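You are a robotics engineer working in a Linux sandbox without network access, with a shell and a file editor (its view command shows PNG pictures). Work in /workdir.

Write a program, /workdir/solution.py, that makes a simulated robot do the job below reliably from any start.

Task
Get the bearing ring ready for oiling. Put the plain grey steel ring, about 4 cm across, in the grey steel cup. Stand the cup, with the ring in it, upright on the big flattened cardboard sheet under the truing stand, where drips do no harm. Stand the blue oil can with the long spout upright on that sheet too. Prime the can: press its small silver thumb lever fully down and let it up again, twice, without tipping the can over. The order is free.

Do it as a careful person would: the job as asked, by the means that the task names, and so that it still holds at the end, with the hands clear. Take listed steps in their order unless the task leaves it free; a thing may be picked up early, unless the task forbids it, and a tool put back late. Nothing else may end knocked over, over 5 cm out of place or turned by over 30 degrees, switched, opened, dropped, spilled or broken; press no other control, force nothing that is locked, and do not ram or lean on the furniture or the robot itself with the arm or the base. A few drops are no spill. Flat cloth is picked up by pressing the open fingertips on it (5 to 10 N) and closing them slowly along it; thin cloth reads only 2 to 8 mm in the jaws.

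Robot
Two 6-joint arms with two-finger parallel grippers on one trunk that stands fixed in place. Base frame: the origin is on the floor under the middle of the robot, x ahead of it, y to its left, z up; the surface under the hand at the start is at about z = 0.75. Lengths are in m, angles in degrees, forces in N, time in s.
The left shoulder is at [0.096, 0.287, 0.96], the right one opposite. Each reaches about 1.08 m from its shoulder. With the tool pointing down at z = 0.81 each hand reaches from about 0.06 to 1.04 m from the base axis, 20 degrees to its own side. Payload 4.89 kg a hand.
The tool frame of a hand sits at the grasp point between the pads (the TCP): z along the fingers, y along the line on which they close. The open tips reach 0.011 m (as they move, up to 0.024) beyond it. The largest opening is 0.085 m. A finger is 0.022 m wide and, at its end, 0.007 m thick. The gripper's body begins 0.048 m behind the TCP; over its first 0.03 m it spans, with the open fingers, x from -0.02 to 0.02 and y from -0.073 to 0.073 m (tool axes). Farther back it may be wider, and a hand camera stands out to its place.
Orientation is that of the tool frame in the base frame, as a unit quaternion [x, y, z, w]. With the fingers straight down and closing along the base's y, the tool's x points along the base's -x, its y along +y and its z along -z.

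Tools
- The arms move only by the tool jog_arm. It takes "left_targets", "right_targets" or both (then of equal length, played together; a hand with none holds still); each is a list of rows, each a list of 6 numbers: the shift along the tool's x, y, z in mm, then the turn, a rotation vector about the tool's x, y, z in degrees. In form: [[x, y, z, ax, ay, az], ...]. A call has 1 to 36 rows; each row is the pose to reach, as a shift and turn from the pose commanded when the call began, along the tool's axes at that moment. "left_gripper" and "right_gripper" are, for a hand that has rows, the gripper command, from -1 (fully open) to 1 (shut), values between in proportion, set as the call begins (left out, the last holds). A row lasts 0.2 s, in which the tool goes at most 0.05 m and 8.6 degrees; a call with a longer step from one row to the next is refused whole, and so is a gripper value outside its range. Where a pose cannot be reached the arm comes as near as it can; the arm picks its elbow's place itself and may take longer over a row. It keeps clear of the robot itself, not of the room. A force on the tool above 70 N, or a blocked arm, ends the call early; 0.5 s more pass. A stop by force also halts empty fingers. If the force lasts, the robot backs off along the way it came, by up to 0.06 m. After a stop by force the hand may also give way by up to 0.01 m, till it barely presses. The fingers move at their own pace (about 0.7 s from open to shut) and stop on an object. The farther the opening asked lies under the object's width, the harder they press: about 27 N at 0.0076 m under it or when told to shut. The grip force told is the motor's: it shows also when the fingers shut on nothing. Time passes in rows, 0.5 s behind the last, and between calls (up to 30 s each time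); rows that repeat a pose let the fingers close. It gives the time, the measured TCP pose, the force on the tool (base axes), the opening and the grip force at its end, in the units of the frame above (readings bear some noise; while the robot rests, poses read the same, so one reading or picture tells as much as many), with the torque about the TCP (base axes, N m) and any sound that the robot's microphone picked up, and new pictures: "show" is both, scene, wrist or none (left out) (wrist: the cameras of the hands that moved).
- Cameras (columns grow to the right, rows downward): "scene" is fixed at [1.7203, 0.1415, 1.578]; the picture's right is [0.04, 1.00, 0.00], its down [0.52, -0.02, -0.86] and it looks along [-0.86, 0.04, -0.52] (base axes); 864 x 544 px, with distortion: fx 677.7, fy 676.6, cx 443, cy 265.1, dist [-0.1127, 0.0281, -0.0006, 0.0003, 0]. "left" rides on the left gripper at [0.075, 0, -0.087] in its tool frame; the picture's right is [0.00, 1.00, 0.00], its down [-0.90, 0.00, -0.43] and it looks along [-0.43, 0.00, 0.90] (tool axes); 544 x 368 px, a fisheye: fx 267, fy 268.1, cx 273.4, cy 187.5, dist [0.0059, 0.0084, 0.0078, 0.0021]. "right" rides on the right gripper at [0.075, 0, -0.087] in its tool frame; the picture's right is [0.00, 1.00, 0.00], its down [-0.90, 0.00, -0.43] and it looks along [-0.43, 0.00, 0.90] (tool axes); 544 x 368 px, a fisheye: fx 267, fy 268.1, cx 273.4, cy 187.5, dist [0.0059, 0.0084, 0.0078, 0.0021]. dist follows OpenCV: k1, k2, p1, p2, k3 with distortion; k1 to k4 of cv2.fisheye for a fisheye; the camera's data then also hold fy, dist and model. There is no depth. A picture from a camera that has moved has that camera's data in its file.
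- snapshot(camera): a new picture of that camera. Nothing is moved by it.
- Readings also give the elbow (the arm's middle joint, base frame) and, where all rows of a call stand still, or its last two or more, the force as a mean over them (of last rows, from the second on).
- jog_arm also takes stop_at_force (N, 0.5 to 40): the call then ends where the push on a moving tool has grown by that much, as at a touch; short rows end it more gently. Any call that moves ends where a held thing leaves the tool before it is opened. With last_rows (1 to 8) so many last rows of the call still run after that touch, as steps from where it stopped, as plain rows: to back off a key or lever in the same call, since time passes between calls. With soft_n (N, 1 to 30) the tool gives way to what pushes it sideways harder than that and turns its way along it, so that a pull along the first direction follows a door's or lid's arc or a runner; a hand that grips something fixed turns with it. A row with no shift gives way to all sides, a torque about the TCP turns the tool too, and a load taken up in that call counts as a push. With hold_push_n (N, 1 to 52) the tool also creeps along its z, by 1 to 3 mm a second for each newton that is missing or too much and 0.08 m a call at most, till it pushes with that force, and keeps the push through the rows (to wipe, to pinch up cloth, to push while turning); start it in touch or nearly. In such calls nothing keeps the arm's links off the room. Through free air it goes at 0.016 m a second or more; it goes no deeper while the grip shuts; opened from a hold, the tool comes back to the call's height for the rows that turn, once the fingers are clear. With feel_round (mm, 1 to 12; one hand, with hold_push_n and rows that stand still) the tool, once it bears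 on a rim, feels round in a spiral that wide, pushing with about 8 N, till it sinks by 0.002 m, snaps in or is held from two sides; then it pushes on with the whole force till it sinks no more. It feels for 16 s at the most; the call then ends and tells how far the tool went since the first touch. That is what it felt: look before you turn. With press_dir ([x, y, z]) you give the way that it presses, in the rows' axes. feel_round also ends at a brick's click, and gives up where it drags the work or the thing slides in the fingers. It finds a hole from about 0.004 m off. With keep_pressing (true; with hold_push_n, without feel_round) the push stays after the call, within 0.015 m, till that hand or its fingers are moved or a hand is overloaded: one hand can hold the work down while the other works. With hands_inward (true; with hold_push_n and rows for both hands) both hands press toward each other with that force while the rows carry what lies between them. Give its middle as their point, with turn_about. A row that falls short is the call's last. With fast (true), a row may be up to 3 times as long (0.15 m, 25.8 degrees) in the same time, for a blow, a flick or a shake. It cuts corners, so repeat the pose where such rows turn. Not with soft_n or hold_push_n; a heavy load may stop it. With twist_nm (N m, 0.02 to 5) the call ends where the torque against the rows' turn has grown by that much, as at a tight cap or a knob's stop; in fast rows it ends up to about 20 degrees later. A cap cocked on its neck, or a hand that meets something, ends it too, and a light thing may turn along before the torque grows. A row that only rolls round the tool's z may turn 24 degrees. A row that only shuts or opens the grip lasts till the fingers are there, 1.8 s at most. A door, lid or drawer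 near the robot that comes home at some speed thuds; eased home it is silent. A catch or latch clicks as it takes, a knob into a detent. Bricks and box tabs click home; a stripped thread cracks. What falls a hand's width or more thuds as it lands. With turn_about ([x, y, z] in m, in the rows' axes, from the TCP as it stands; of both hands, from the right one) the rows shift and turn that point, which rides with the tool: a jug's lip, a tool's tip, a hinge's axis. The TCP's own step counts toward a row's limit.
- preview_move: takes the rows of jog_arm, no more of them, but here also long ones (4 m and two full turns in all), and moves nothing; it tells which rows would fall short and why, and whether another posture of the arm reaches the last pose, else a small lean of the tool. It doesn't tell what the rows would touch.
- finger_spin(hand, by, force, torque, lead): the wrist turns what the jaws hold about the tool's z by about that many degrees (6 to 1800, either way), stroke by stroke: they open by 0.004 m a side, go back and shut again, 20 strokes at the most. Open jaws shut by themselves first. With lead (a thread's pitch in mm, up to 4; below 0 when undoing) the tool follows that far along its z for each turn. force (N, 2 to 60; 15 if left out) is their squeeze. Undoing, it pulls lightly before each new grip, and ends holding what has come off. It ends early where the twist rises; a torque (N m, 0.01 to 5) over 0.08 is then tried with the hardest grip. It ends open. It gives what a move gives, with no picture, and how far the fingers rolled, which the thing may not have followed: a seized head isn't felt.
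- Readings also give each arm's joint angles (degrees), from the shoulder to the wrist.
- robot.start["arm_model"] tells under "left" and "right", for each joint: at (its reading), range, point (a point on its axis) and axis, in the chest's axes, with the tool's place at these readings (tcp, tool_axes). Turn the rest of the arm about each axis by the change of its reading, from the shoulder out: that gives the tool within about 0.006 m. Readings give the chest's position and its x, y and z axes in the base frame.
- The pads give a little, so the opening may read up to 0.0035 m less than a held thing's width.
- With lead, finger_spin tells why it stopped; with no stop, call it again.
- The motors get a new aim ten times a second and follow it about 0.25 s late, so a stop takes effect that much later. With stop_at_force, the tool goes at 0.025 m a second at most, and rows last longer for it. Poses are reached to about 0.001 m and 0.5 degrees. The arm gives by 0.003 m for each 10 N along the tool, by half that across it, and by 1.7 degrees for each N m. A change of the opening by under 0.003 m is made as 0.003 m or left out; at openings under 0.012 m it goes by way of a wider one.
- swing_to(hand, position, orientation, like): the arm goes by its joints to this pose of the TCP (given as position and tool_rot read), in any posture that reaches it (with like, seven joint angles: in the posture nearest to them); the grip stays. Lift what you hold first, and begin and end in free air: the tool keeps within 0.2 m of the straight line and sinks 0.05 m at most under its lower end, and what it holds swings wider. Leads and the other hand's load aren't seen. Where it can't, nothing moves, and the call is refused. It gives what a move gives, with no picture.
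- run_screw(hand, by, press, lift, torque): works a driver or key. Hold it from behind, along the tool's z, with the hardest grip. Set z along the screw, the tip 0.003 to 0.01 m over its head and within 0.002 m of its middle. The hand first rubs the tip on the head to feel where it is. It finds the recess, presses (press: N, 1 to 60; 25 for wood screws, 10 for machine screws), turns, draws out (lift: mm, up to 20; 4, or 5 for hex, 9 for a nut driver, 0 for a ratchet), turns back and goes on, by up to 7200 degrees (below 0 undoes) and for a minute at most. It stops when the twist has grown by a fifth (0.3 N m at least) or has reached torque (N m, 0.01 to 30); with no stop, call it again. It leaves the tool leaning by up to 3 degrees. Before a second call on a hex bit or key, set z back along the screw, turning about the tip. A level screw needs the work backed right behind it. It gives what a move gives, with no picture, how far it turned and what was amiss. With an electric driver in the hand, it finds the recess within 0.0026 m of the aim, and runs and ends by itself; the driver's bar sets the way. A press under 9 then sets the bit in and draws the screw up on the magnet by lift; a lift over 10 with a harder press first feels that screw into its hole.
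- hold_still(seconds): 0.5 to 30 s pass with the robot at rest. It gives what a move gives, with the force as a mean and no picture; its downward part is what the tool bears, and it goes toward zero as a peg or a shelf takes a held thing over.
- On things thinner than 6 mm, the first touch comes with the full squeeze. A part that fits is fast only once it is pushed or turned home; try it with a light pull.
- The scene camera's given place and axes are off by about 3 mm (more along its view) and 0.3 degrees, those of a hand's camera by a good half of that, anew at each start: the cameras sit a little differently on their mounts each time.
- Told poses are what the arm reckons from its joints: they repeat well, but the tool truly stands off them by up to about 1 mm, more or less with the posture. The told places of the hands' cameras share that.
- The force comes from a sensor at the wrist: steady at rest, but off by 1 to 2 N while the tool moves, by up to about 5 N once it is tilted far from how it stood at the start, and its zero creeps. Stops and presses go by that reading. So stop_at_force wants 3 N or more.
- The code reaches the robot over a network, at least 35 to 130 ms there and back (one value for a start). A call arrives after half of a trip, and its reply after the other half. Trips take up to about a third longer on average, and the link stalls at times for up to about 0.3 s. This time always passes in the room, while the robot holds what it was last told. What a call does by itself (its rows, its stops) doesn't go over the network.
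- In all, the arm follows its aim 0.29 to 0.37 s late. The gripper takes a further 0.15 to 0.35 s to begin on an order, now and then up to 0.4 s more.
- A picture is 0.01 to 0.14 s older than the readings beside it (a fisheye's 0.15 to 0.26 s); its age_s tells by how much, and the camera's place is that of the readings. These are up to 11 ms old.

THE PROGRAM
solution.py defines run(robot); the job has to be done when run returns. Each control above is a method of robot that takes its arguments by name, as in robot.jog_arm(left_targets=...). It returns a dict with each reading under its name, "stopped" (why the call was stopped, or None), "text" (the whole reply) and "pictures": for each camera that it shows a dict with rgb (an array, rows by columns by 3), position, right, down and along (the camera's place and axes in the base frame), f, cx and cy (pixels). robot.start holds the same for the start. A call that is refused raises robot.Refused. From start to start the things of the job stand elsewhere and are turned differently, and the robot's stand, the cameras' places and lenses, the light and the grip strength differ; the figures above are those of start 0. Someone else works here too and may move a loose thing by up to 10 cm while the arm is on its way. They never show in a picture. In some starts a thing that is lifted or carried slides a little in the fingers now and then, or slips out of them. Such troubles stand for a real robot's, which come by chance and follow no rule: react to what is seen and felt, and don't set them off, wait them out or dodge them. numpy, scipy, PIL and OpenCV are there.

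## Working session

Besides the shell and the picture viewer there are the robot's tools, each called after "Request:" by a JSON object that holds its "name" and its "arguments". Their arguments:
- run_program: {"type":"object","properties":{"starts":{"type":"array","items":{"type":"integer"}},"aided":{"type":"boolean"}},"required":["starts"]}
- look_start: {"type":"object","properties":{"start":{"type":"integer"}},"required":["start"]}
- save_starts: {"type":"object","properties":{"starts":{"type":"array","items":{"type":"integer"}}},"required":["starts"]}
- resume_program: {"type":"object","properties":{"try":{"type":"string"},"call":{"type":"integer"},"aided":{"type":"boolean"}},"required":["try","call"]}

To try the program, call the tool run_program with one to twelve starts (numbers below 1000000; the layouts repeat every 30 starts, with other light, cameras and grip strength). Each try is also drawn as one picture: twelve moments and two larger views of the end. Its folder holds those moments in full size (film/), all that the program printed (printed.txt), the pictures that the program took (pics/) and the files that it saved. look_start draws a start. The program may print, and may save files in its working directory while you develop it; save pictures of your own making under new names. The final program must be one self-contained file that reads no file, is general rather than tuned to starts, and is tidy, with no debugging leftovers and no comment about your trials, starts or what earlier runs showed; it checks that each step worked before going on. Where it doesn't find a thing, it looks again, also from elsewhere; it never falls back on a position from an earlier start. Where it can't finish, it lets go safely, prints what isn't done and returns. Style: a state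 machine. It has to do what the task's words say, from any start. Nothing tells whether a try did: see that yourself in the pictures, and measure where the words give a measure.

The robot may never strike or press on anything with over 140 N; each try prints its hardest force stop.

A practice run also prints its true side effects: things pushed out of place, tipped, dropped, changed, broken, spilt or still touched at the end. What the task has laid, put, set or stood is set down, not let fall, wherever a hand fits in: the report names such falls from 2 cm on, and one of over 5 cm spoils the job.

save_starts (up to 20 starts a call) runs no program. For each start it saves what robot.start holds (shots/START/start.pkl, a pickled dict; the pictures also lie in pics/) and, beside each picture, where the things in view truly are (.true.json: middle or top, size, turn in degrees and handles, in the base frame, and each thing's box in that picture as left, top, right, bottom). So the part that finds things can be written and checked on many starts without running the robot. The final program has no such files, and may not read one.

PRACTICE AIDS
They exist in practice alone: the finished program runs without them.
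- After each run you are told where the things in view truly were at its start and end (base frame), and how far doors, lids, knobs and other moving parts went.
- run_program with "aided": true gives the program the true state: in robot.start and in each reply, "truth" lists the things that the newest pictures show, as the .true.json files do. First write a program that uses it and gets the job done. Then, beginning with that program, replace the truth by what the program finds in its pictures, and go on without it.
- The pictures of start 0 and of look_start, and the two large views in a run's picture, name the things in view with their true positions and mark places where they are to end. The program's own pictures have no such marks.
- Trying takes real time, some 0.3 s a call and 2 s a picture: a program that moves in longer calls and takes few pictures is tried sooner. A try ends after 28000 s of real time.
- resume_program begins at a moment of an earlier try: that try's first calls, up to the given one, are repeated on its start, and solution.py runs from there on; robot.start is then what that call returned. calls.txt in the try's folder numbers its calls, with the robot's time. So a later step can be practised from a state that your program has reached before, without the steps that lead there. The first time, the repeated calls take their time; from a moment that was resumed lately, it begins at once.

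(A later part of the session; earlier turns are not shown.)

Request:
{"name": "run_program", "arguments": {"starts": [52,53,54,55,56,57,58,59]}}

```text
start 52: the program ran to its end; ended at 295 s after 145 calls; force stops 0; side effects: none; picture: runs/012_start52/film.png
truly, at the start (base frame, m): bearing ring middle [0.293, 0.265, 0.753], turned 116.0 degrees; steel soaking cup middle [0.441, 0.284, 0.78], turned -12.0 degrees; flattened carton middle [0.834, 0.226, 0.752], turned -90.0 degrees; oil can middle [0.287, -0.229, 0.837], turned -93.0 degrees; oil can thumb lever middle [0.29, -0.169, 0.873], turned to -0.0 degrees (shut 0.0, open 22.0); spoke nipple middle [0.755, 0.267, 1.102], turned to -75.0 degrees (shut 720.0, open -900.0); spoke nipple middle [0.776, 0.263, 1.185], turned to -270.0 degrees (shut 720.0, open -900.0); left feeler screw middle [0.758, 0.319, 1.026], turned to 0.0 degrees (shut 2160.0, open -1440.0); spoke nipple middle [0.8, 0.263, 1.221], turned to -60.0 degrees (shut 720.0, open -900.0); right feeler screw middle [0.753, 0.225, 1.021], turned to -0.0 degrees (shut 2160.0, open -1440.0); spoke nipple middle [0.832, 0.256, 1.251], turned to -360.0 degrees (shut 720.0, open -900.0); spoke nipple middle [0.869, 0.256, 1.273], turned to -35.0 degrees (shut 720.0, open -900.0); gauge arm middle [0.828, 0.28, 0.917], turned to 0.5 degrees (shut 0.0, open 32.0); spoke nipple middle [0.91, 0.25, 1.286], turned to -270.0 degrees (shut 720.0, open -900.0); left axle cup middle [0.953, 0.335, 1.101], slid to 0.0 (shut 0.003, open -0.03); left handwheel middle [0.957, 0.41, 1.105], turned to 0.0 degrees (shut 540.0, open -5400.0)
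truly, at the end (base frame, m): bearing ring middle [0.632, 0.189, 0.761], turned 114.0 degrees; steel soaking cup middle [0.631, 0.189, 0.784], turned -13.0 degrees; flattened carton middle [0.836, 0.226, 0.752], turned -90.0 degrees; oil can middle [0.659, 0.025, 0.841], turned -1.0 degrees; oil can thumb lever middle [0.599, 0.025, 0.877], turned to -0.0 degrees (shut 0.0, open 22.0)
truly, parts that move: oil can thumb lever turns from 0 (shut) to 22 (open) degrees: -0 at the start, -0 to 22 on the way, -0 at the end; spoke nipple turns from 720 (shut) to -900 (open) degrees: -75 at the start, -75 to -75 on the way, -75 at the end; spoke nipple turns from 720 (shut) to -900 (open) degrees: -270 at the start, -270 to -270 on the way, -270 at the end; left feeler screw turns from 2160 (shut) to -1440 (open) degrees: 0 at the start, 0 to 0 on the way, 0 at the end; spoke nipple turns from 720 (shut) to -900 (open) degrees: -60 at the start, -60 to -60 on the way, -60 at the end; right feeler screw turns from 2160 (shut) to -1440 (open) degrees: -0 at the start, -0 to -0 on the way, -0 at the end; spoke nipple turns from 720 (shut) to -900 (open) degrees: -360 at the start, -360 to -360 on the way, -360 at the end; spoke nipple turns from 720 (shut) to -900 (open) degrees: -35 at the start, -35 to -35 on the way, -35 at the end
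   SOUND ['heard: thud']
   SOUND ['heard: thud']
The ring is in the cup, the cup and the oil can stand on the sheet, and the can is primed.

start 53: the program ran to its end; ended at 287 s after 145 calls; force stops 0; side effects: none; picture: runs/012_start53/film.png
truly, at the start (base frame, m): bearing ring middle [0.438, 0.029, 0.753], turned 59.0 degrees; steel soaking cup middle [0.331, -0.085, 0.78], turned -95.0 degrees; flattened carton middle [0.884, 0.176, 0.752], turned -90.0 degrees; oil can middle [0.388, -0.244, 0.837], turned -4.0 degrees; oil can thumb lever middle [0.328, -0.24, 0.873], turned to -0.0 degrees (shut 0.0, open 22.0); spoke nipple middle [0.805, 0.217, 1.102], turned to -75.0 degrees (shut 720.0, open -900.0); spoke nipple middle [0.811, 0.218, 1.145], turned to -20.0 degrees (shut 720.0, open -900.0); spoke nipple middle [0.809, 0.222, 1.059], turned to -220.0 degrees (shut 720.0, open -900.0); left feeler screw middle [0.808, 0.269, 1.026], turned to 0.0 degrees (shut 2160.0, open -1440.0); right feeler screw middle [0.803, 0.175, 1.021], turned to -0.0 degrees (shut 2160.0, open -1440.0); gauge arm middle [0.878, 0.23, 0.917], turned to 0.5 degrees (shut 0.0, open 32.0); black bicycle wheel middle [0.999, 0.207, 1.097], turned 87.0 degrees; black bicycle wheel axle middle [0.999, 0.207, 1.097], turned to -0.2 degrees (shut 0.0, open 360.0); wheel hub middle [0.999, 0.207, 1.097], turned to 0.4 degrees (shut 0.0, open 4.0); hub flanges middle [0.999, 0.207, 1.097], turned to -0.3 degrees (shut 0.0, open 4.0); left axle cup middle [1.003, 0.285, 1.101], slid to 0.0 (shut 0.003, open -0.03)
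truly, at the end (base frame, m): bearing ring middle [0.683, 0.143, 0.761], turned 67.0 degrees; steel soaking cup middle [0.684, 0.142, 0.784], turned -95.0 degrees; flattened carton middle [0.886, 0.176, 0.752], turned -90.0 degrees; oil can middle [0.71, -0.022, 0.841], turned 0.0 degrees; oil can thumb lever middle [0.65, -0.021, 0.877], turned to -0.0 degrees (shut 0.0, open 22.0)
truly, parts that move: oil can thumb lever turns from 0 (shut) to 22 (open) degrees: -0 at the start, -0 to 22 on the way, -0 at the end; spoke nipple turns from 720 (shut) to -900 (open) degrees: -75 at the start, -75 to -75 on the way, -75 at the end; spoke nipple turns from 720 (shut) to -900 (open) degrees: -20 at the start, -20 to -20 on the way, -20 at the end; spoke nipple turns from 720 (shut) to -900 (open) degrees: -220 at the start, -220 to -220 on the way, -220 at the end; left feeler screw turns from 2160 (shut) to -1440 (open) degrees: 0 at the start, 0 to 0 on the way, 0 at the end; right feeler screw turns from 2160 (shut) to -1440 (open) degrees: -0 at the start, -0 to -0 on the way, -0 at the end; gauge arm turns from 0 (shut) to 32 (open) degrees: 0.5 at the start, 0.5 to 0.8 on the way, 0.8 at the end; black bicycle wheel axle turns from 0 (shut) to 360 (open) degrees: -0.2 at the start, -0.2 to -0.2 on the way, -0.2 at the end
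   SOUND ['heard: thud']
The ring is in the cup, the cup and the oil can stand on the sheet, and the can is primed.

start 54: the program ran to its end; ended at 288 s after 148 calls; force stops 0; side effects: none; picture: runs/012_start54/film.png
truly, at the start (base frame, m): bearing ring middle [0.423, 0.167, 0.753], turned 177.0 degrees; steel soaking cup middle [0.242, 0.178, 0.78], turned -94.0 degrees; flattened carton middle [0.834, 0.326, 0.752], turned -90.0 degrees; oil can middle [0.306, 0.0, 0.837], turned 13.0 degrees; oil can thumb lever middle [0.247, -0.013, 0.873], turned to -0.0 degrees (shut 0.0, open 22.0); left feeler screw middle [0.758, 0.419, 1.026], turned to 0.0 degrees (shut 2160.0, open -1440.0); right feeler screw middle [0.753, 0.325, 1.021], turned to -0.0 degrees (shut 2160.0, open -1440.0); gauge arm middle [0.828, 0.38, 0.917], turned to 0.5 degrees (shut 0.0, open 32.0); purple hanger packet middle [0.697, 0.451, 0.758], turned -174.0 degrees; thick cardboard core middle [0.599, -0.16, 0.787], turned -90.0 degrees; left axle cup middle [0.953, 0.435, 1.101], slid to 0.0 (shut 0.003, open -0.03); black bicycle wheel middle [0.949, 0.357, 1.097], turned 87.0 degrees; hub flanges middle [0.949, 0.357, 1.097], turned to -0.3 degrees (shut 0.0, open 4.0); black bicycle wheel axle middle [0.949, 0.357, 1.097], turned to -0.2 degrees (shut 0.0, open 360.0); wheel hub middle [0.949, 0.357, 1.097], turned to 0.4 degrees (shut 0.0, open 4.0); left handwheel middle [0.957, 0.51, 1.105], turned to 0.0 degrees (shut 540.0, open -5400.0)
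truly, at the end (base frame, m): bearing ring middle [0.635, 0.289, 0.761], turned -144.0 degrees; steel soaking cup middle [0.635, 0.29, 0.784], turned -53.0 degrees; flattened carton middle [0.836, 0.326, 0.752], turned -90.0 degrees; oil can middle [0.661, 0.125, 0.841], turned -1.0 degrees; oil can thumb lever middle [0.601, 0.126, 0.877], turned to -0.0 degrees (shut 0.0, open 22.0)
truly, parts that move: oil can thumb lever turns from 0 (shut) to 22 (open) degrees: -0 at the start, -0 to 22 on the way, -0 at the end; left feeler screw turns from 2160 (shut) to -1440 (open) degrees: 0 at the start, 0 to 0 on the way, 0 at the end; right feeler screw turns from 2160 (shut) to -1440 (open) degrees: -0 at the start, -0 to -0 on the way, -0 at the end; gauge arm turns from 0 (shut) to 32 (open) degrees: 0.5 at the start, 0.5 to 1 on the way, 1 at the end; left axle cup slides from 3 (shut) to -30 (open) mm: 0 at the start, 0 to 0 on the way, 0 at the end; hub flanges turns from 0 (shut) to 4 (open) degrees: -0.3 at the start, -0.3 to -0.3 on the way, -0.3 at the end; black bicycle wheel axle turns from 0 (shut) to 360 (open) degrees: -0.2 at the start, -0.2 to -0.2 on the way, -0.2 at the end; wheel hub turns from 0 (shut) to 4 (open) degrees: 0.4 at the start, 0.4 to 0.4 on the way, 0.4 at the end
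   SOUND ['heard: thud']
The ring is in the cup, the cup and the oil can stand on the sheet, and the can is primed.

start 55: the program ran to its end; ended at 344 s after 166 calls; force stops 0; side effects: none; picture: runs/012_start55/film.png
truly, at the start (base frame, m): bearing ring middle [0.504, 0.521, 0.753], turned 79.0 degrees; steel soaking cup middle [0.461, 0.142, 0.78], turned -117.0 degrees; flattened carton middle [0.884, 0.326, 0.752], turned -90.0 degrees; oil can middle [0.33, -0.163, 0.837], turned -168.0 degrees; oil can thumb lever middle [0.389, -0.151, 0.873], turned to -0.0 degrees (shut 0.0, open 22.0); left feeler screw middle [0.808, 0.419, 1.026], turned to 0.0 degrees (shut 2160.0, open -1440.0); right feeler screw middle [0.803, 0.325, 1.021], turned to -0.0 degrees (shut 2160.0, open -1440.0); spoke nipple middle [0.823, 0.37, 1.018], turned to -40.0 degrees (shut 720.0, open -900.0); thick cardboard core middle [0.649, -0.16, 0.787], turned -90.0 degrees; spoke nipple middle [0.845, 0.373, 0.98], turned to -15.0 degrees (shut 720.0, open -900.0); wrapped pink chain guard middle [0.786, -0.215, 0.813], turned -125.0 degrees; spoke nipple middle [0.875, 0.37, 0.949], turned to -190.0 degrees (shut 720.0, open -900.0); black seat pin middle [0.738, -0.188, 0.76], turned 136.0 degrees; gauge arm middle [0.878, 0.38, 0.917], turned to 0.5 degrees (shut 0.0, open 32.0); pipe wrench middle [0.801, -0.023, 0.763], turned -167.0 degrees; pink mudguard middle [0.785, -0.352, 0.797], turned -91.0 degrees
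truly, at the end (base frame, m): bearing ring middle [0.685, 0.286, 0.761], turned 70.0 degrees; steel soaking cup middle [0.685, 0.286, 0.784], turned -119.0 degrees; flattened carton middle [0.886, 0.326, 0.752], turned -90.0 degrees; oil can middle [0.71, 0.121, 0.841], turned -3.0 degrees; oil can thumb lever middle [0.65, 0.125, 0.877], turned to -0.0 degrees (shut 0.0, open 22.0)
truly, parts that move: oil can thumb lever turns from 0 (shut) to 22 (open) degrees: -0 at the start, -0 to 22 on the way, -0 at the end; left feeler screw turns from 2160 (shut) to -1440 (open) degrees: 0 at the start, 0 to 0 on the way, 0 at the end; right feeler screw turns from 2160 (shut) to -1440 (open) degrees: -0 at the start, -0 to -0 on the way, -0 at the end; spoke nipple turns from 720 (shut) to -900 (open) degrees: -40 at the start, -40 to -40 on the way, -40 at the end; spoke nipple turns from 720 (shut) to -900 (open) degrees: -15 at the start, -15 to -15 on the way, -15 at the end; spoke nipple turns from 720 (shut) to -900 (open) degrees: -190 at the start, -190 to -190 on the way, -190 at the end; gauge arm turns from 0 (shut) to 32 (open) degrees: 0.5 at the start, 0.5 to 1.1 on the way, 1.1 at the end; spoke nipple turns from 720 (shut) to -900 (open) degrees: 0 at the start, 0 to 0 on the way, 0 at the end
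   SOUND ['heard: thud']
While trying to put the ring in the cup: the fingers did not get hold of it.
The ring is in the cup, the cup and the oil can stand on the sheet, and the can is primed.

start 56: the program ran to its end; ended at 299 s after 154 calls; force stops 0; side effects: none; picture: runs/012_start56/film.png
truly, at the start (base frame, m): bearing ring middle [0.457, 0.233, 0.753], turned -58.0 degrees; steel soaking cup middle [0.44, 0.124, 0.78], turned -73.0 degrees; flattened carton middle [0.934, 0.226, 0.752], turned -90.0 degrees; oil can middle [0.543, -0.181, 0.837], turned 129.0 degrees; oil can thumb lever middle [0.58, -0.228, 0.873], turned to -0.0 degrees (shut 0.0, open 22.0); right feeler screw middle [0.853, 0.225, 1.021], turned to -0.0 degrees (shut 2160.0, open -1440.0); left feeler screw middle [0.858, 0.319, 1.026], turned to 0.0 degrees (shut 2160.0, open -1440.0); gauge arm middle [0.928, 0.28, 0.917], turned to 0.5 degrees (shut 0.0, open 32.0); thick cardboard core middle [0.699, -0.26, 0.787], turned -90.0 degrees; purple hanger packet middle [0.797, 0.351, 0.758], turned -174.0 degrees
truly, at the end (base frame, m): bearing ring middle [0.732, 0.191, 0.761], turned -125.0 degrees; steel soaking cup middle [0.733, 0.19, 0.784], turned -72.0 degrees; flattened carton middle [0.936, 0.227, 0.752], turned -90.0 degrees; oil can middle [0.761, 0.03, 0.841], turned -2.0 degrees; oil can thumb lever middle [0.701, 0.032, 0.877], turned to -0.0 degrees (shut 0.0, open 22.0)
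truly, parts that move: oil can thumb lever turns from 0 (shut) to 22 (open) degrees: -0 at the start, -0 to 22 on the way, -0 at the end; right feeler screw turns from 2160 (shut) to -1440 (open) degrees: -0 at the start, -0 to -0 on the way, -0 at the end; left feeler screw turns from 2160 (shut) to -1440 (open) degrees: 0 at the start, 0 to 0 on the way, 0 at the end; gauge arm turns from 0 (shut) to 32 (open) degrees: 0.5 at the start, 0.5 to 1 on the way, 1 at the end; wrench adjusting screw turns from -1440 (shut) to 1620 (open) degrees: -0 at the start, -0 to -0 on the way, -0 at the end; spoke nipple turns from 720 (shut) to -900 (open) degrees: 0 at the start, 0 to 0 on the way, 0 at the end; spoke nipple turns from 720 (shut) to -900 (open) degrees: 0 at the start, 0 to 0 on the way, 0 at the end; spoke nipple turns from 720 (shut) to -900 (open) degrees: 0 at the start, 0 to 0 on the way, 0 at the end
   SOUND ['heard: thud']
   SOUND ['heard: thud']
The ring is in the cup, the cup and the oil can stand on the sheet, and the can is primed.

start 57: the program ran to its end; ended at 299 s after 153 calls; force stops 0; side effects: none; picture: runs/012_start57/film.png
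truly, at the start (base frame, m): bearing ring middle [0.314, 0.001, 0.753], turned -89.0 degrees; steel soaking cup middle [0.295, -0.18, 0.78], turned 96.0 degrees; flattened carton middle [0.834, 0.126, 0.752], turned -90.0 degrees; oil can middle [0.4, -0.265, 0.837], turned -90.0 degrees; oil can thumb lever middle [0.4, -0.205, 0.873], turned to -0.0 degrees (shut 0.0, open 22.0); spoke nipple middle [0.776, 0.163, 1.185], turned to -270.0 degrees (shut 720.0, open -900.0); spoke nipple middle [0.759, 0.172, 1.059], turned to -220.0 degrees (shut 720.0, open -900.0); left feeler screw middle [0.758, 0.219, 1.026], turned to 0.0 degrees (shut 2160.0, open -1440.0); right feeler screw middle [0.753, 0.125, 1.021], turned to -0.0 degrees (shut 2160.0, open -1440.0); spoke nipple middle [0.8, 0.163, 1.221], turned to -60.0 degrees (shut 720.0, open -900.0); spoke nipple middle [0.773, 0.17, 1.018], turned to -40.0 degrees (shut 720.0, open -900.0); spoke nipple middle [0.832, 0.156, 1.251], turned to -360.0 degrees (shut 720.0, open -900.0); spoke nipple middle [0.795, 0.173, 0.98], turned to -15.0 degrees (shut 720.0, open -900.0); thick cardboard core middle [0.599, -0.36, 0.787], turned -90.0 degrees; spoke nipple middle [0.869, 0.156, 1.273], turned to -35.0 degrees (shut 720.0, open -900.0); gauge arm middle [0.828, 0.18, 0.917], turned to 0.5 degrees (shut 0.0, open 32.0)
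truly, at the end (base frame, m): bearing ring middle [0.638, 0.087, 0.761], turned -91.0 degrees; steel soaking cup middle [0.639, 0.088, 0.784], turned 93.0 degrees; flattened carton middle [0.837, 0.126, 0.752], turned -90.0 degrees; oil can middle [0.662, -0.075, 0.841], turned -1.0 degrees; oil can thumb lever middle [0.602, -0.074, 0.877], turned to -0.0 degrees (shut 0.0, open 22.0)
truly, parts that move: oil can thumb lever turns from 0 (shut) to 22 (open) degrees: -0 at the start, -0 to 22 on the way, -0 at the end; spoke nipple turns from 720 (shut) to -900 (open) degrees: -270 at the start, -270 to -270 on the way, -270 at the end; spoke nipple turns from 720 (shut) to -900 (open) degrees: -220 at the start, -220 to -220 on the way, -220 at the end; left feeler screw turns from 2160 (shut) to -1440 (open) degrees: 0 at the start, 0 to 0 on the way, 0 at the end; right feeler screw turns from 2160 (shut) to -1440 (open) degrees: -0 at the start, -0 to -0 on the way, -0 at the end; spoke nipple turns from 720 (shut) to -900 (open) degrees: -60 at the start, -60 to -60 on the way, -60 at the end; spoke nipple turns from 720 (shut) to -900 (open) degrees: -40 at the start, -40 to -40 on the way, -40 at the end; spoke nipple turns from 720 (shut) to -900 (open) degrees: -360 at the start, -360 to -360 on the way, -360 at the end
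   SOUND ['heard: thud']
   SOUND ['heard: thud']
The ring is in the cup, the cup and the oil can stand on the sheet, and the can is primed.

start 58: the program ran to its end; ended at 306 s after 149 calls; force stops 0; side effects: none; picture: runs/012_start58/film.png
truly, at the start (base frame, m): bearing ring middle [0.383, 0.216, 0.753], turned 23.0 degrees; steel soaking cup middle [0.415, 0.044, 0.78], turned 117.0 degrees; flattened carton middle [0.884, 0.076, 0.752], turned -90.0 degrees; oil can middle [0.389, -0.272, 0.837], turned -84.0 degrees; oil can thumb lever middle [0.382, -0.212, 0.873], turned to -0.0 degrees (shut 0.0, open 22.0); left feeler screw middle [0.808, 0.169, 1.026], turned to 0.0 degrees (shut 2160.0, open -1440.0); right feeler screw middle [0.803, 0.075, 1.021], turned to -0.0 degrees (shut 2160.0, open -1440.0); thick cardboard core middle [0.649, -0.41, 0.787], turned -90.0 degrees; gauge arm middle [0.878, 0.13, 0.917], turned to 0.5 degrees (shut 0.0, open 32.0); purple hanger packet middle [0.747, 0.201, 0.758], turned -174.0 degrees; black seat pin middle [0.738, -0.438, 0.76], turned 136.0 degrees
truly, at the end (base frame, m): bearing ring middle [0.681, 0.042, 0.761], turned 21.0 degrees; steel soaking cup middle [0.68, 0.042, 0.784], turned 114.0 degrees; flattened carton middle [0.886, 0.076, 0.752], turned -90.0 degrees; oil can middle [0.711, -0.123, 0.841], turned 0.0 degrees; oil can thumb lever middle [0.651, -0.123, 0.877], turned to -0.0 degrees (shut 0.0, open 22.0)
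truly, parts that move: oil can thumb lever turns from 0 (shut) to 22 (open) degrees: -0 at the start, -0 to 22 on the way, -0 at the end; left feeler screw turns from 2160 (shut) to -1440 (open) degrees: 0 at the start, 0 to 0 on the way, 0 at the end; right feeler screw turns from 2160 (shut) to -1440 (open) degrees: -0 at the start, -0 to -0 on the way, -0 at the end; gauge arm turns from 0 (shut) to 32 (open) degrees: 0.5 at the start, 0.5 to 0.9 on the way, 0.9 at the end; spoke nipple turns from 720 (shut) to -900 (open) degrees: 0 at the start, -40 to 0 on the way, 0 at the end; wrench adjusting screw turns from -1440 (shut) to 1620 (open) degrees: -0 at the start, -0 to -0 on the way, -0 at the end; wrench jaw slides from -16 (shut) to 18 (open) mm: -0 at the start, -0 to -0 on the way, -0 at the end; right handwheel turns from 2160 (shut) to -3240 (open) degrees: -0 at the start, -0 to -0 on the way, -0 at the end
   SOUND ['heard: thud']
   SOUND ['heard: thud']
The ring is in the cup, the cup and the oil can stand on the sheet, and the can is primed.

start 59: the program ran to its end; ended at 369 s after 184 calls; force stops 0; side effects: none; picture: runs/012_start59/film.png
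truly, at the start (base frame, m): bearing ring middle [0.508, -0.021, 0.753], turned -139.0 degrees; steel soaking cup middle [0.586, 0.097, 0.78], turned 77.0 degrees; flattened carton middle [1.034, 0.227, 0.752], turned -90.0 degrees; oil can middle [0.486, -0.26, 0.837], turned -64.0 degrees; oil can thumb lever middle [0.461, -0.205, 0.873], turned to -0.0 degrees (shut 0.0, open 22.0); thick cardboard core middle [0.799, -0.26, 0.787], turned -90.0 degrees
truly, at the end (base frame, m): bearing ring middle [0.832, 0.193, 0.761], turned -136.0 degrees; steel soaking cup middle [0.833, 0.195, 0.784], turned 78.0 degrees; flattened carton middle [1.036, 0.226, 0.752], turned -90.0 degrees; oil can middle [0.854, 0.032, 0.841], turned -1.0 degrees; oil can thumb lever middle [0.794, 0.032, 0.877], turned to -0.0 degrees (shut 0.0, open 22.0)
truly, parts that move: oil can thumb lever turns from 0 (shut) to 22 (open) degrees: -0 at the start, -0 to 22 on the way, -0 at the end; wrench adjusting screw turns from -1440 (shut) to 1620 (open) degrees: -0 at the start, -0 to -0 on the way, -0 at the end; wrench jaw slides from -16 (shut) to 18 (open) mm: -0 at the start, -0 to -0 on the way, -0 at the end; gauge arm turns from 0 (shut) to 32 (open) degrees: 0.5 at the start, 0.5 to 1.2 on the way, 1.2 at the end; left feeler screw turns from 2160 (shut) to -1440 (open) degrees: 0 at the start, 0 to 0 on the way, 0 at the end; right handwheel turns from 2160 (shut) to -3240 (open) degrees: -0 at the start, -0 to -0 on the way, -0 at the end; right axle cup slides from 12 (shut) to -18 (open) mm: -0 at the start, -0 to -0 on the way, -0 at the end; spoke nipple turns from 720 (shut) to -900 (open) degrees: -40 at the start, -40 to 0 on the way, -40 at the end
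   SOUND ['heard: thud']
   SOUND ['heard: thud']
   STOP stopped in row 6 (left hand): the held thing left the tool; the commanded pose is now the measured one 
While trying to put the ring in the cup: it slipped out of the fingers.
   STOP stopped in row 6 (left hand): the held thing left the tool; the commanded pose is now the measured one 
While trying to put the ring in the cup: it slipped out of the fingers.
The ring is in the cup, the cup and the oil can stand on the sheet, and the can is primed.
```

```bash
cd /workdir/dev && ls && cat build.sh && wc -l p*.py && cat p1_head.py p2_vision.py
```

```text
base.py
build.sh
cam.py
data.py
dbg.py
e1.py
e2.py
e3.py
e4.py
e5.py
e6.py
p1_head.py
p2_vision.py
p3_ground.py
p4_move.py
p5_job.py
reach.py
sheet.py
show.py
t1.py
t2.py
tab.py
v1.py
v2.py
v3.py
v4.py
v5.py
v6.py
#!/bin/sh
cd /workdir/dev; cat p1_head.py p2_vision.py p3_ground.py p4_move.py p5_job.py $1 > ../solution.py; python -m pyflakes ../solution.py 2>/dev/null; python -c "exec(open('../solution.py').read())"; wc -l ../solution.py
   85 p1_head.py
  177 p2_vision.py
   75 p3_ground.py
  248 p4_move.py
  361 p5_job.py
  946 total
"""Get the bearing ring ready for oiling.

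A state machine surveys the bench with the hand cameras, stands the oil can on the cardboard sheet
and primes it there, lays the ring in the cup, stands the cup on the sheet and inspects the result.
Lengths are in metres and angles in degrees, in the base frame; heights are measured from the bench.
"""
import itertools
import math
from collections import Counter
from dataclasses import dataclass, replace
from enum import Enum, auto

import cv2
import numpy as np
from scipy import ndimage
from scipy.spatial.transform import Rotation

BENCH = 0.75
BENCH_AREA = np.array([(0.16, -0.5), (0.95, 0.8)])
SHEET_THICKNESS = 0.004

RING_HEIGHT, RING_RADIUS, RING_WALL = 0.007, 0.0175, 0.005
CUP_HEIGHT, CUP_RADIUS, CUP_FOOT, CUP_FLOOR = 0.060, 0.0475, 0.040, 0.0035
CAN_SHOULDER, CAN_RADIUS = 0.080, 0.039
# The spout's curve as (distance from the can's axis, height), and how far behind the axis the lever's pad lies.
SPOUT = np.array([(0.012, 0.135), (0.058, 0.168), (0.095, 0.172), (0.112, 0.164)])
PAD_BEHIND = 0.058

# Each thing as upright cylinders (ahead, aside, radius, bottom, top) about its axis.
SHAPES = {
    "ring": np.array([(0, 0, RING_RADIUS, 0, RING_HEIGHT)]),
    "cup": np.array([(0, 0, CUP_RADIUS, 0, CUP_HEIGHT)]),
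    "can": np.array([(0, 0, CAN_RADIUS, 0, 0.085), (0, 0, 0.018, 0.085, 0.14),
                     (-0.035, 0, 0.012, 0.08, 0.13), (-0.063, 0, 0.016, 0.025, 0.135),
                     *((ahead, 0, 0.012, 0.13, 0.175) for ahead in (0.03, 0.05, 0.07, 0.09, 0.11))]),
}


# ---------------------------------------------------------------- geometry

def unit(degrees):
    """Level unit vectors for one or many headings."""
    angle = np.radians(degrees)
    return np.stack([np.cos(angle), np.sin(angle)], -1)


def bearing(vector):
    return np.degrees(np.arctan2(vector[..., 1], vector[..., 0]))


def wrap(degrees):
    return (degrees + 180.0) % 360.0 - 180.0


def norm(vector):
    return np.linalg.norm(vector, axis=-1)


def above(xy, height):
    """Points at a height over the bench."""
    xy = np.asarray(xy, float)
    return np.concatenate([xy, np.broadcast_to(BENCH + np.asarray(height), xy.shape[:-1])[..., None]], -1)


def around(xy, reach):
    """A square area as its two corners."""
    return np.array([xy - reach, xy + reach])


def placed(shape, xy, heading, foot=0.0):
    """The shape's cylinders as (x, y, radius, bottom, top), at one place or at many."""
    ahead, aside = (unit(np.add(heading, turn))[..., None, :] for turn in (0.0, 90.0))
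    centres = xy[..., None, :] + shape[:, :1] * ahead + shape[:, 1:2] * aside
    sizes = shape[:, 2:] + np.multiply.outer(foot, (0, 1, 1))[..., None, :]
    return np.concatenate([centres, np.broadcast_to(sizes, (*centres.shape[:-1], 3))], -1)


def clearance(moving, standing):
    """The least level gap between cylinders that share a height."""
    moving = moving[..., None, :]
    gap = norm(moving[..., :2] - standing[:, :2]) - moving[..., 2] - standing[:, 2]
    passes = np.maximum(moving[..., 3] - standing[:, 4], standing[:, 3] - moving[..., 4]) > 0.008
    return np.where(passes, 1.0, gap).min((-2, -1))


# ---------------------------------------------------------------- seeing

@dataclass(frozen=True)
class Thing:
    """A sighting: where the thing's axis stands, how well it matched, and where the can's spout points."""
    xy: np.ndarray
    quality: float
    heading: float = 0.0


class Grid:
    """Square cells over a part of the bench; the first index runs along x, the second along y."""

    def __init__(self, low, high, cell):
        self.low, self.cell = np.asarray(low, float), cell
        axes = [np.arange(a, b, cell) for a, b in zip(low, high)]
        self.xy = np.stack(np.meshgrid(*axes, indexing="ij"), -1)

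    def read(self, values, xy):
        """The values of the cells in which the points lie."""
        index = np.rint((np.asarray(xy) - self.low) / self.cell).astype(int)
        index = np.clip(index, 0, np.array(values.shape) - 1)
        return values[index[..., 0], index[..., 1]]

    def shifted(self, values, offset):
        """For each cell, the value found at the given offset from it."""
        shift = np.float32([[1, 0, -offset[1] / self.cell], [0, 1, -offset[0] / self.cell]])
        return cv2.warpAffine(values, shift, values.shape[::-1], borderValue=np.nan)

    def peaks(self, score, spacing, count):
        """The places and values of the highest local maxima."""
        top = (score == ndimage.maximum_filter(score, int(spacing / self.cell) | 1)) & (score > 0)
        order = np.argsort(-score[top])[:count]
        return list(zip(self.xy[top][order], score[top][order]))


class View:
    """A picture of a hand camera, as colour ratios that ignore the exposure; the fingers are left out."""

    def __init__(self, picture, jaws_open=True):
        self.picture = picture
        self.eye = np.asarray(picture["position"], float)
        self.axes = np.array([picture["right"], picture["down"], picture["along"]], float)
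        colour = np.log(cv2.GaussianBlur(picture["rgb"].astype(np.float32), (0, 0), 0.7) + 6.0)
        rows, columns = np.indices(colour.shape[:2])
        side, down = (columns - picture["cx"]) / picture["f"], (rows - picture["cy"]) / picture["fy"]
        clear_of_fingers = (down < 0.14) | ((np.abs(side) < 0.28) & (down < 0.56)) if jaws_open else down < 0.03
        colour[~(clear_of_fingers & (np.hypot(side, down) < 1.05))] = np.nan
        red, green, blue = np.moveaxis(colour, -1, 0)
        self.light, self.warm, self.yellow = green.copy(), red - blue, green - blue

    def sample(self, channel, points):
        """The channel's values where the points appear; NaN where they are out of sight."""
        x, y, z = np.moveaxis((points - self.eye) @ self.axes.T, -1, 0)
        off_axis = np.hypot(x, y) + 1e-12
        angle = np.arctan2(off_axis, z)
        scale = angle * np.polyval([*self.picture["dist"][::-1], 1.0], angle ** 2) / off_axis
        column = self.picture["cx"] + self.picture["f"] * x * scale
        row = self.picture["cy"] + self.picture["fy"] * y * scale
        return ndimage.map_coordinates(channel, [row, column], order=1, cval=np.nan)


def fit_top_edge(view, channel, xy, shape, least_step):
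    """Fit the top edge of a round upright thing inside which the channel is low.

    The edge is used where it is in sight and the thing's own wall does not lie behind it.
    The quality is the share of that part which was found.
    """
    height, radius, foot = shape
    normals = unit(np.arange(0.0, 360.0, 5.0))
    tolerance = max(0.001, 1.2 * norm(view.eye - above(xy, height)) / view.picture["f"])
    shrink = height / (view.eye[2] - BENCH)
    wall_showing = shrink * normals @ (view.eye[:2] - xy) + foot * (1 - shrink) - radius
    in_sight = np.isfinite(view.sample(channel, above(xy + (radius + 0.004) * normals, height)))
    normals = normals[in_sight & (wall_showing < tolerance)]
    if len(normals) < 24:
        return Thing(xy, 0.0)
    terms = np.column_stack([normals, np.ones(len(normals))])
    for search in (0.014, 0.007, 0.005):
        offsets = np.linspace(-search, search, 41)
        outside, inside = (view.sample(channel, above(xy + (radius + gap + offsets[:, None]) * normals[:, None], height))
                           for gap in (1.5 * tolerance, -1.5 * tolerance))
        steps = ndimage.gaussian_filter1d(np.nan_to_num(outside - inside), 1.5, axis=1)
        found, strong = offsets[steps.argmax(1)], steps.max(1) > least_step
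        change = np.zeros(3)
        for spread in (search, search / 2, 2 * tolerance, tolerance, tolerance):
            weight = strong / (1 + ((found - terms @ change) / spread) ** 2)
            known_radius = np.diag([0.01, 0.01, 4.0])
            change = np.linalg.solve((terms.T * weight) @ terms + known_radius, (terms.T * weight) @ found)
        xy = xy + change[:2]
    on_edge = strong & (np.abs(found - terms @ change) < 1.5 * tolerance)
    return Thing(xy, float(on_edge.mean()) if abs(change[2]) < 0.002 + tolerance else 0.0)


def find_round(view, channel, area, shape, least_step):
    """Matches in the area for a round upright thing inside which the channel is low, the best first."""
    height, radius, _ = shape
    grid = Grid(area[0] - radius, area[1] + radius, 0.003)
    plan = cv2.GaussianBlur(view.sample(channel, above(grid.xy, height)), (3, 3), 0)
    steps = np.array([grid.shifted(plan, 1.25 * radius * way) - grid.shifted(plan, 0.75 * radius * way)
                      for way in unit(np.arange(0.0, 360.0, 22.5))])
    score = np.clip(np.nan_to_num(steps), -least_step, 2 * least_step).mean(0)
    fits = [fit_top_edge(view, channel, xy, shape, least_step) for xy, _ in grid.peaks(score, radius, 6)]
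    return sorted(fits, key=lambda fit: -fit.quality)


def inside_tone(view, channel, thing, height, radius):
    """The channel's typical value on a circle about the thing's axis."""
    values = view.sample(channel, above(thing.xy + radius * unit(np.arange(0.0, 360.0, 15.0)), height))
    return np.median(np.nan_to_num(values, nan=9.0))


def find_cup(view, area):
    """The cup is a disc of the right size that is greyer than what it stands on."""
    for cup in find_round(view, view.warm + 0.2 * view.light, area, (CUP_HEIGHT, CUP_RADIUS, CUP_FOOT), 0.08):
        tones = [inside_tone(view, view.warm, cup, CUP_HEIGHT, share * CUP_RADIUS) for share in (0.3, 0.8)]
        if cup.quality > 0.5 and all(-0.2 < tone < 0.35 for tone in tones):
            return cup
    return None


def can_bodies(view, area):
    """Blue cylinders of the can's size, the best match first."""
    fits = find_round(view, np.maximum(view.warm, -0.5), area, (CAN_SHOULDER, CAN_RADIUS, CAN_RADIUS), 0.2)
    return [fit for fit in fits
            if fit.quality > 0.5 and inside_tone(view, view.warm, fit, CAN_SHOULDER, 0.8 * CAN_RADIUS) < -0.1]


def find_can(view, area):
    """The can is a blue cylinder with a brass spout, which tells the way it faces."""
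    for can in can_bodies(view, area):
        heading, strength = spout_heading(view, can.xy)
        if strength > 0.04:
            return replace(can, heading=heading)
    return None


def spout_heading(view, xy):
    """The heading at which a yellow ridge follows the spout's curve, and how plain the ridge is."""
    headings = np.arange(-180.0, 180.0, 0.5)
    ahead, aside = unit(headings)[:, None], unit(headings + 90.0)[:, None]
    along = np.linspace(SPOUT[0, 0], SPOUT[-1, 0], 30)
    line, height = xy + along[:, None] * ahead, np.interp(along, *SPOUT.T)
    middle, left, right = (view.sample(view.yellow, above(line + side * aside, height)) for side in (0, 0.007, -0.007))
    ridge = np.clip(np.nan_to_num(middle - np.maximum(left, right)), 0.0, 0.4).mean(1)
    ridge = ndimage.gaussian_filter1d(ridge, 2.0, mode="wrap")
    return headings[ridge.argmax()], ridge.max()


def best_circle(view, channel, area, floor, cell):
    """The place in the area where the channel dips most plainly along a thin circle of the ring's size."""
    grid = Grid(area[0] - 2 * RING_RADIUS, area[1] + 2 * RING_RADIUS, cell)
    plan = cv2.GaussianBlur(view.sample(channel, above(grid.xy, floor + 0.8 * RING_HEIGHT)), (0, 0), 0.001 / cell)
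    middle = RING_RADIUS - RING_WALL / 2
    dips = np.array([np.minimum(grid.shifted(plan, (middle - 0.007) * way), grid.shifted(plan, (middle + 0.007) * way))
                     - grid.shifted(plan, middle * way) for way in unit(np.arange(0.0, 360.0, 22.5))])
    score = np.minimum(np.nan_to_num(dips).mean(0), 2 * np.sort(np.nan_to_num(dips, nan=-1.0), 0)[3])
    score[((grid.xy < area[0]) | (grid.xy > area[1])).any(-1)] = -1.0
    return Thing(grid.xy.reshape(-1, 2)[score.argmax()], float(score.max()))


def find_ring(view, area):
    """The ring is a thin circle that is greyer than the ground inside and outside of it."""
    near = norm(area[1] - area[0]) < 0.5
    ring = best_circle(view, view.warm - 0.3 * view.light, area, 0.0, 0.0008 if near else 0.0015)
    return ring if ring.quality > (0.08 if near else 0.06) else None


def find_ring_in_cup(view, cup, level):
    """On the cup's dull floor the ring is a thin light circle."""
    ring = best_circle(view, -view.light, around(cup.xy, CUP_FOOT - RING_RADIUS + 0.003), level + CUP_FLOOR, 0.0008)
    return ring if ring.quality > 0.06 else None


FINDERS = {"can": find_can, "cup": find_cup, "ring": find_ring}
```

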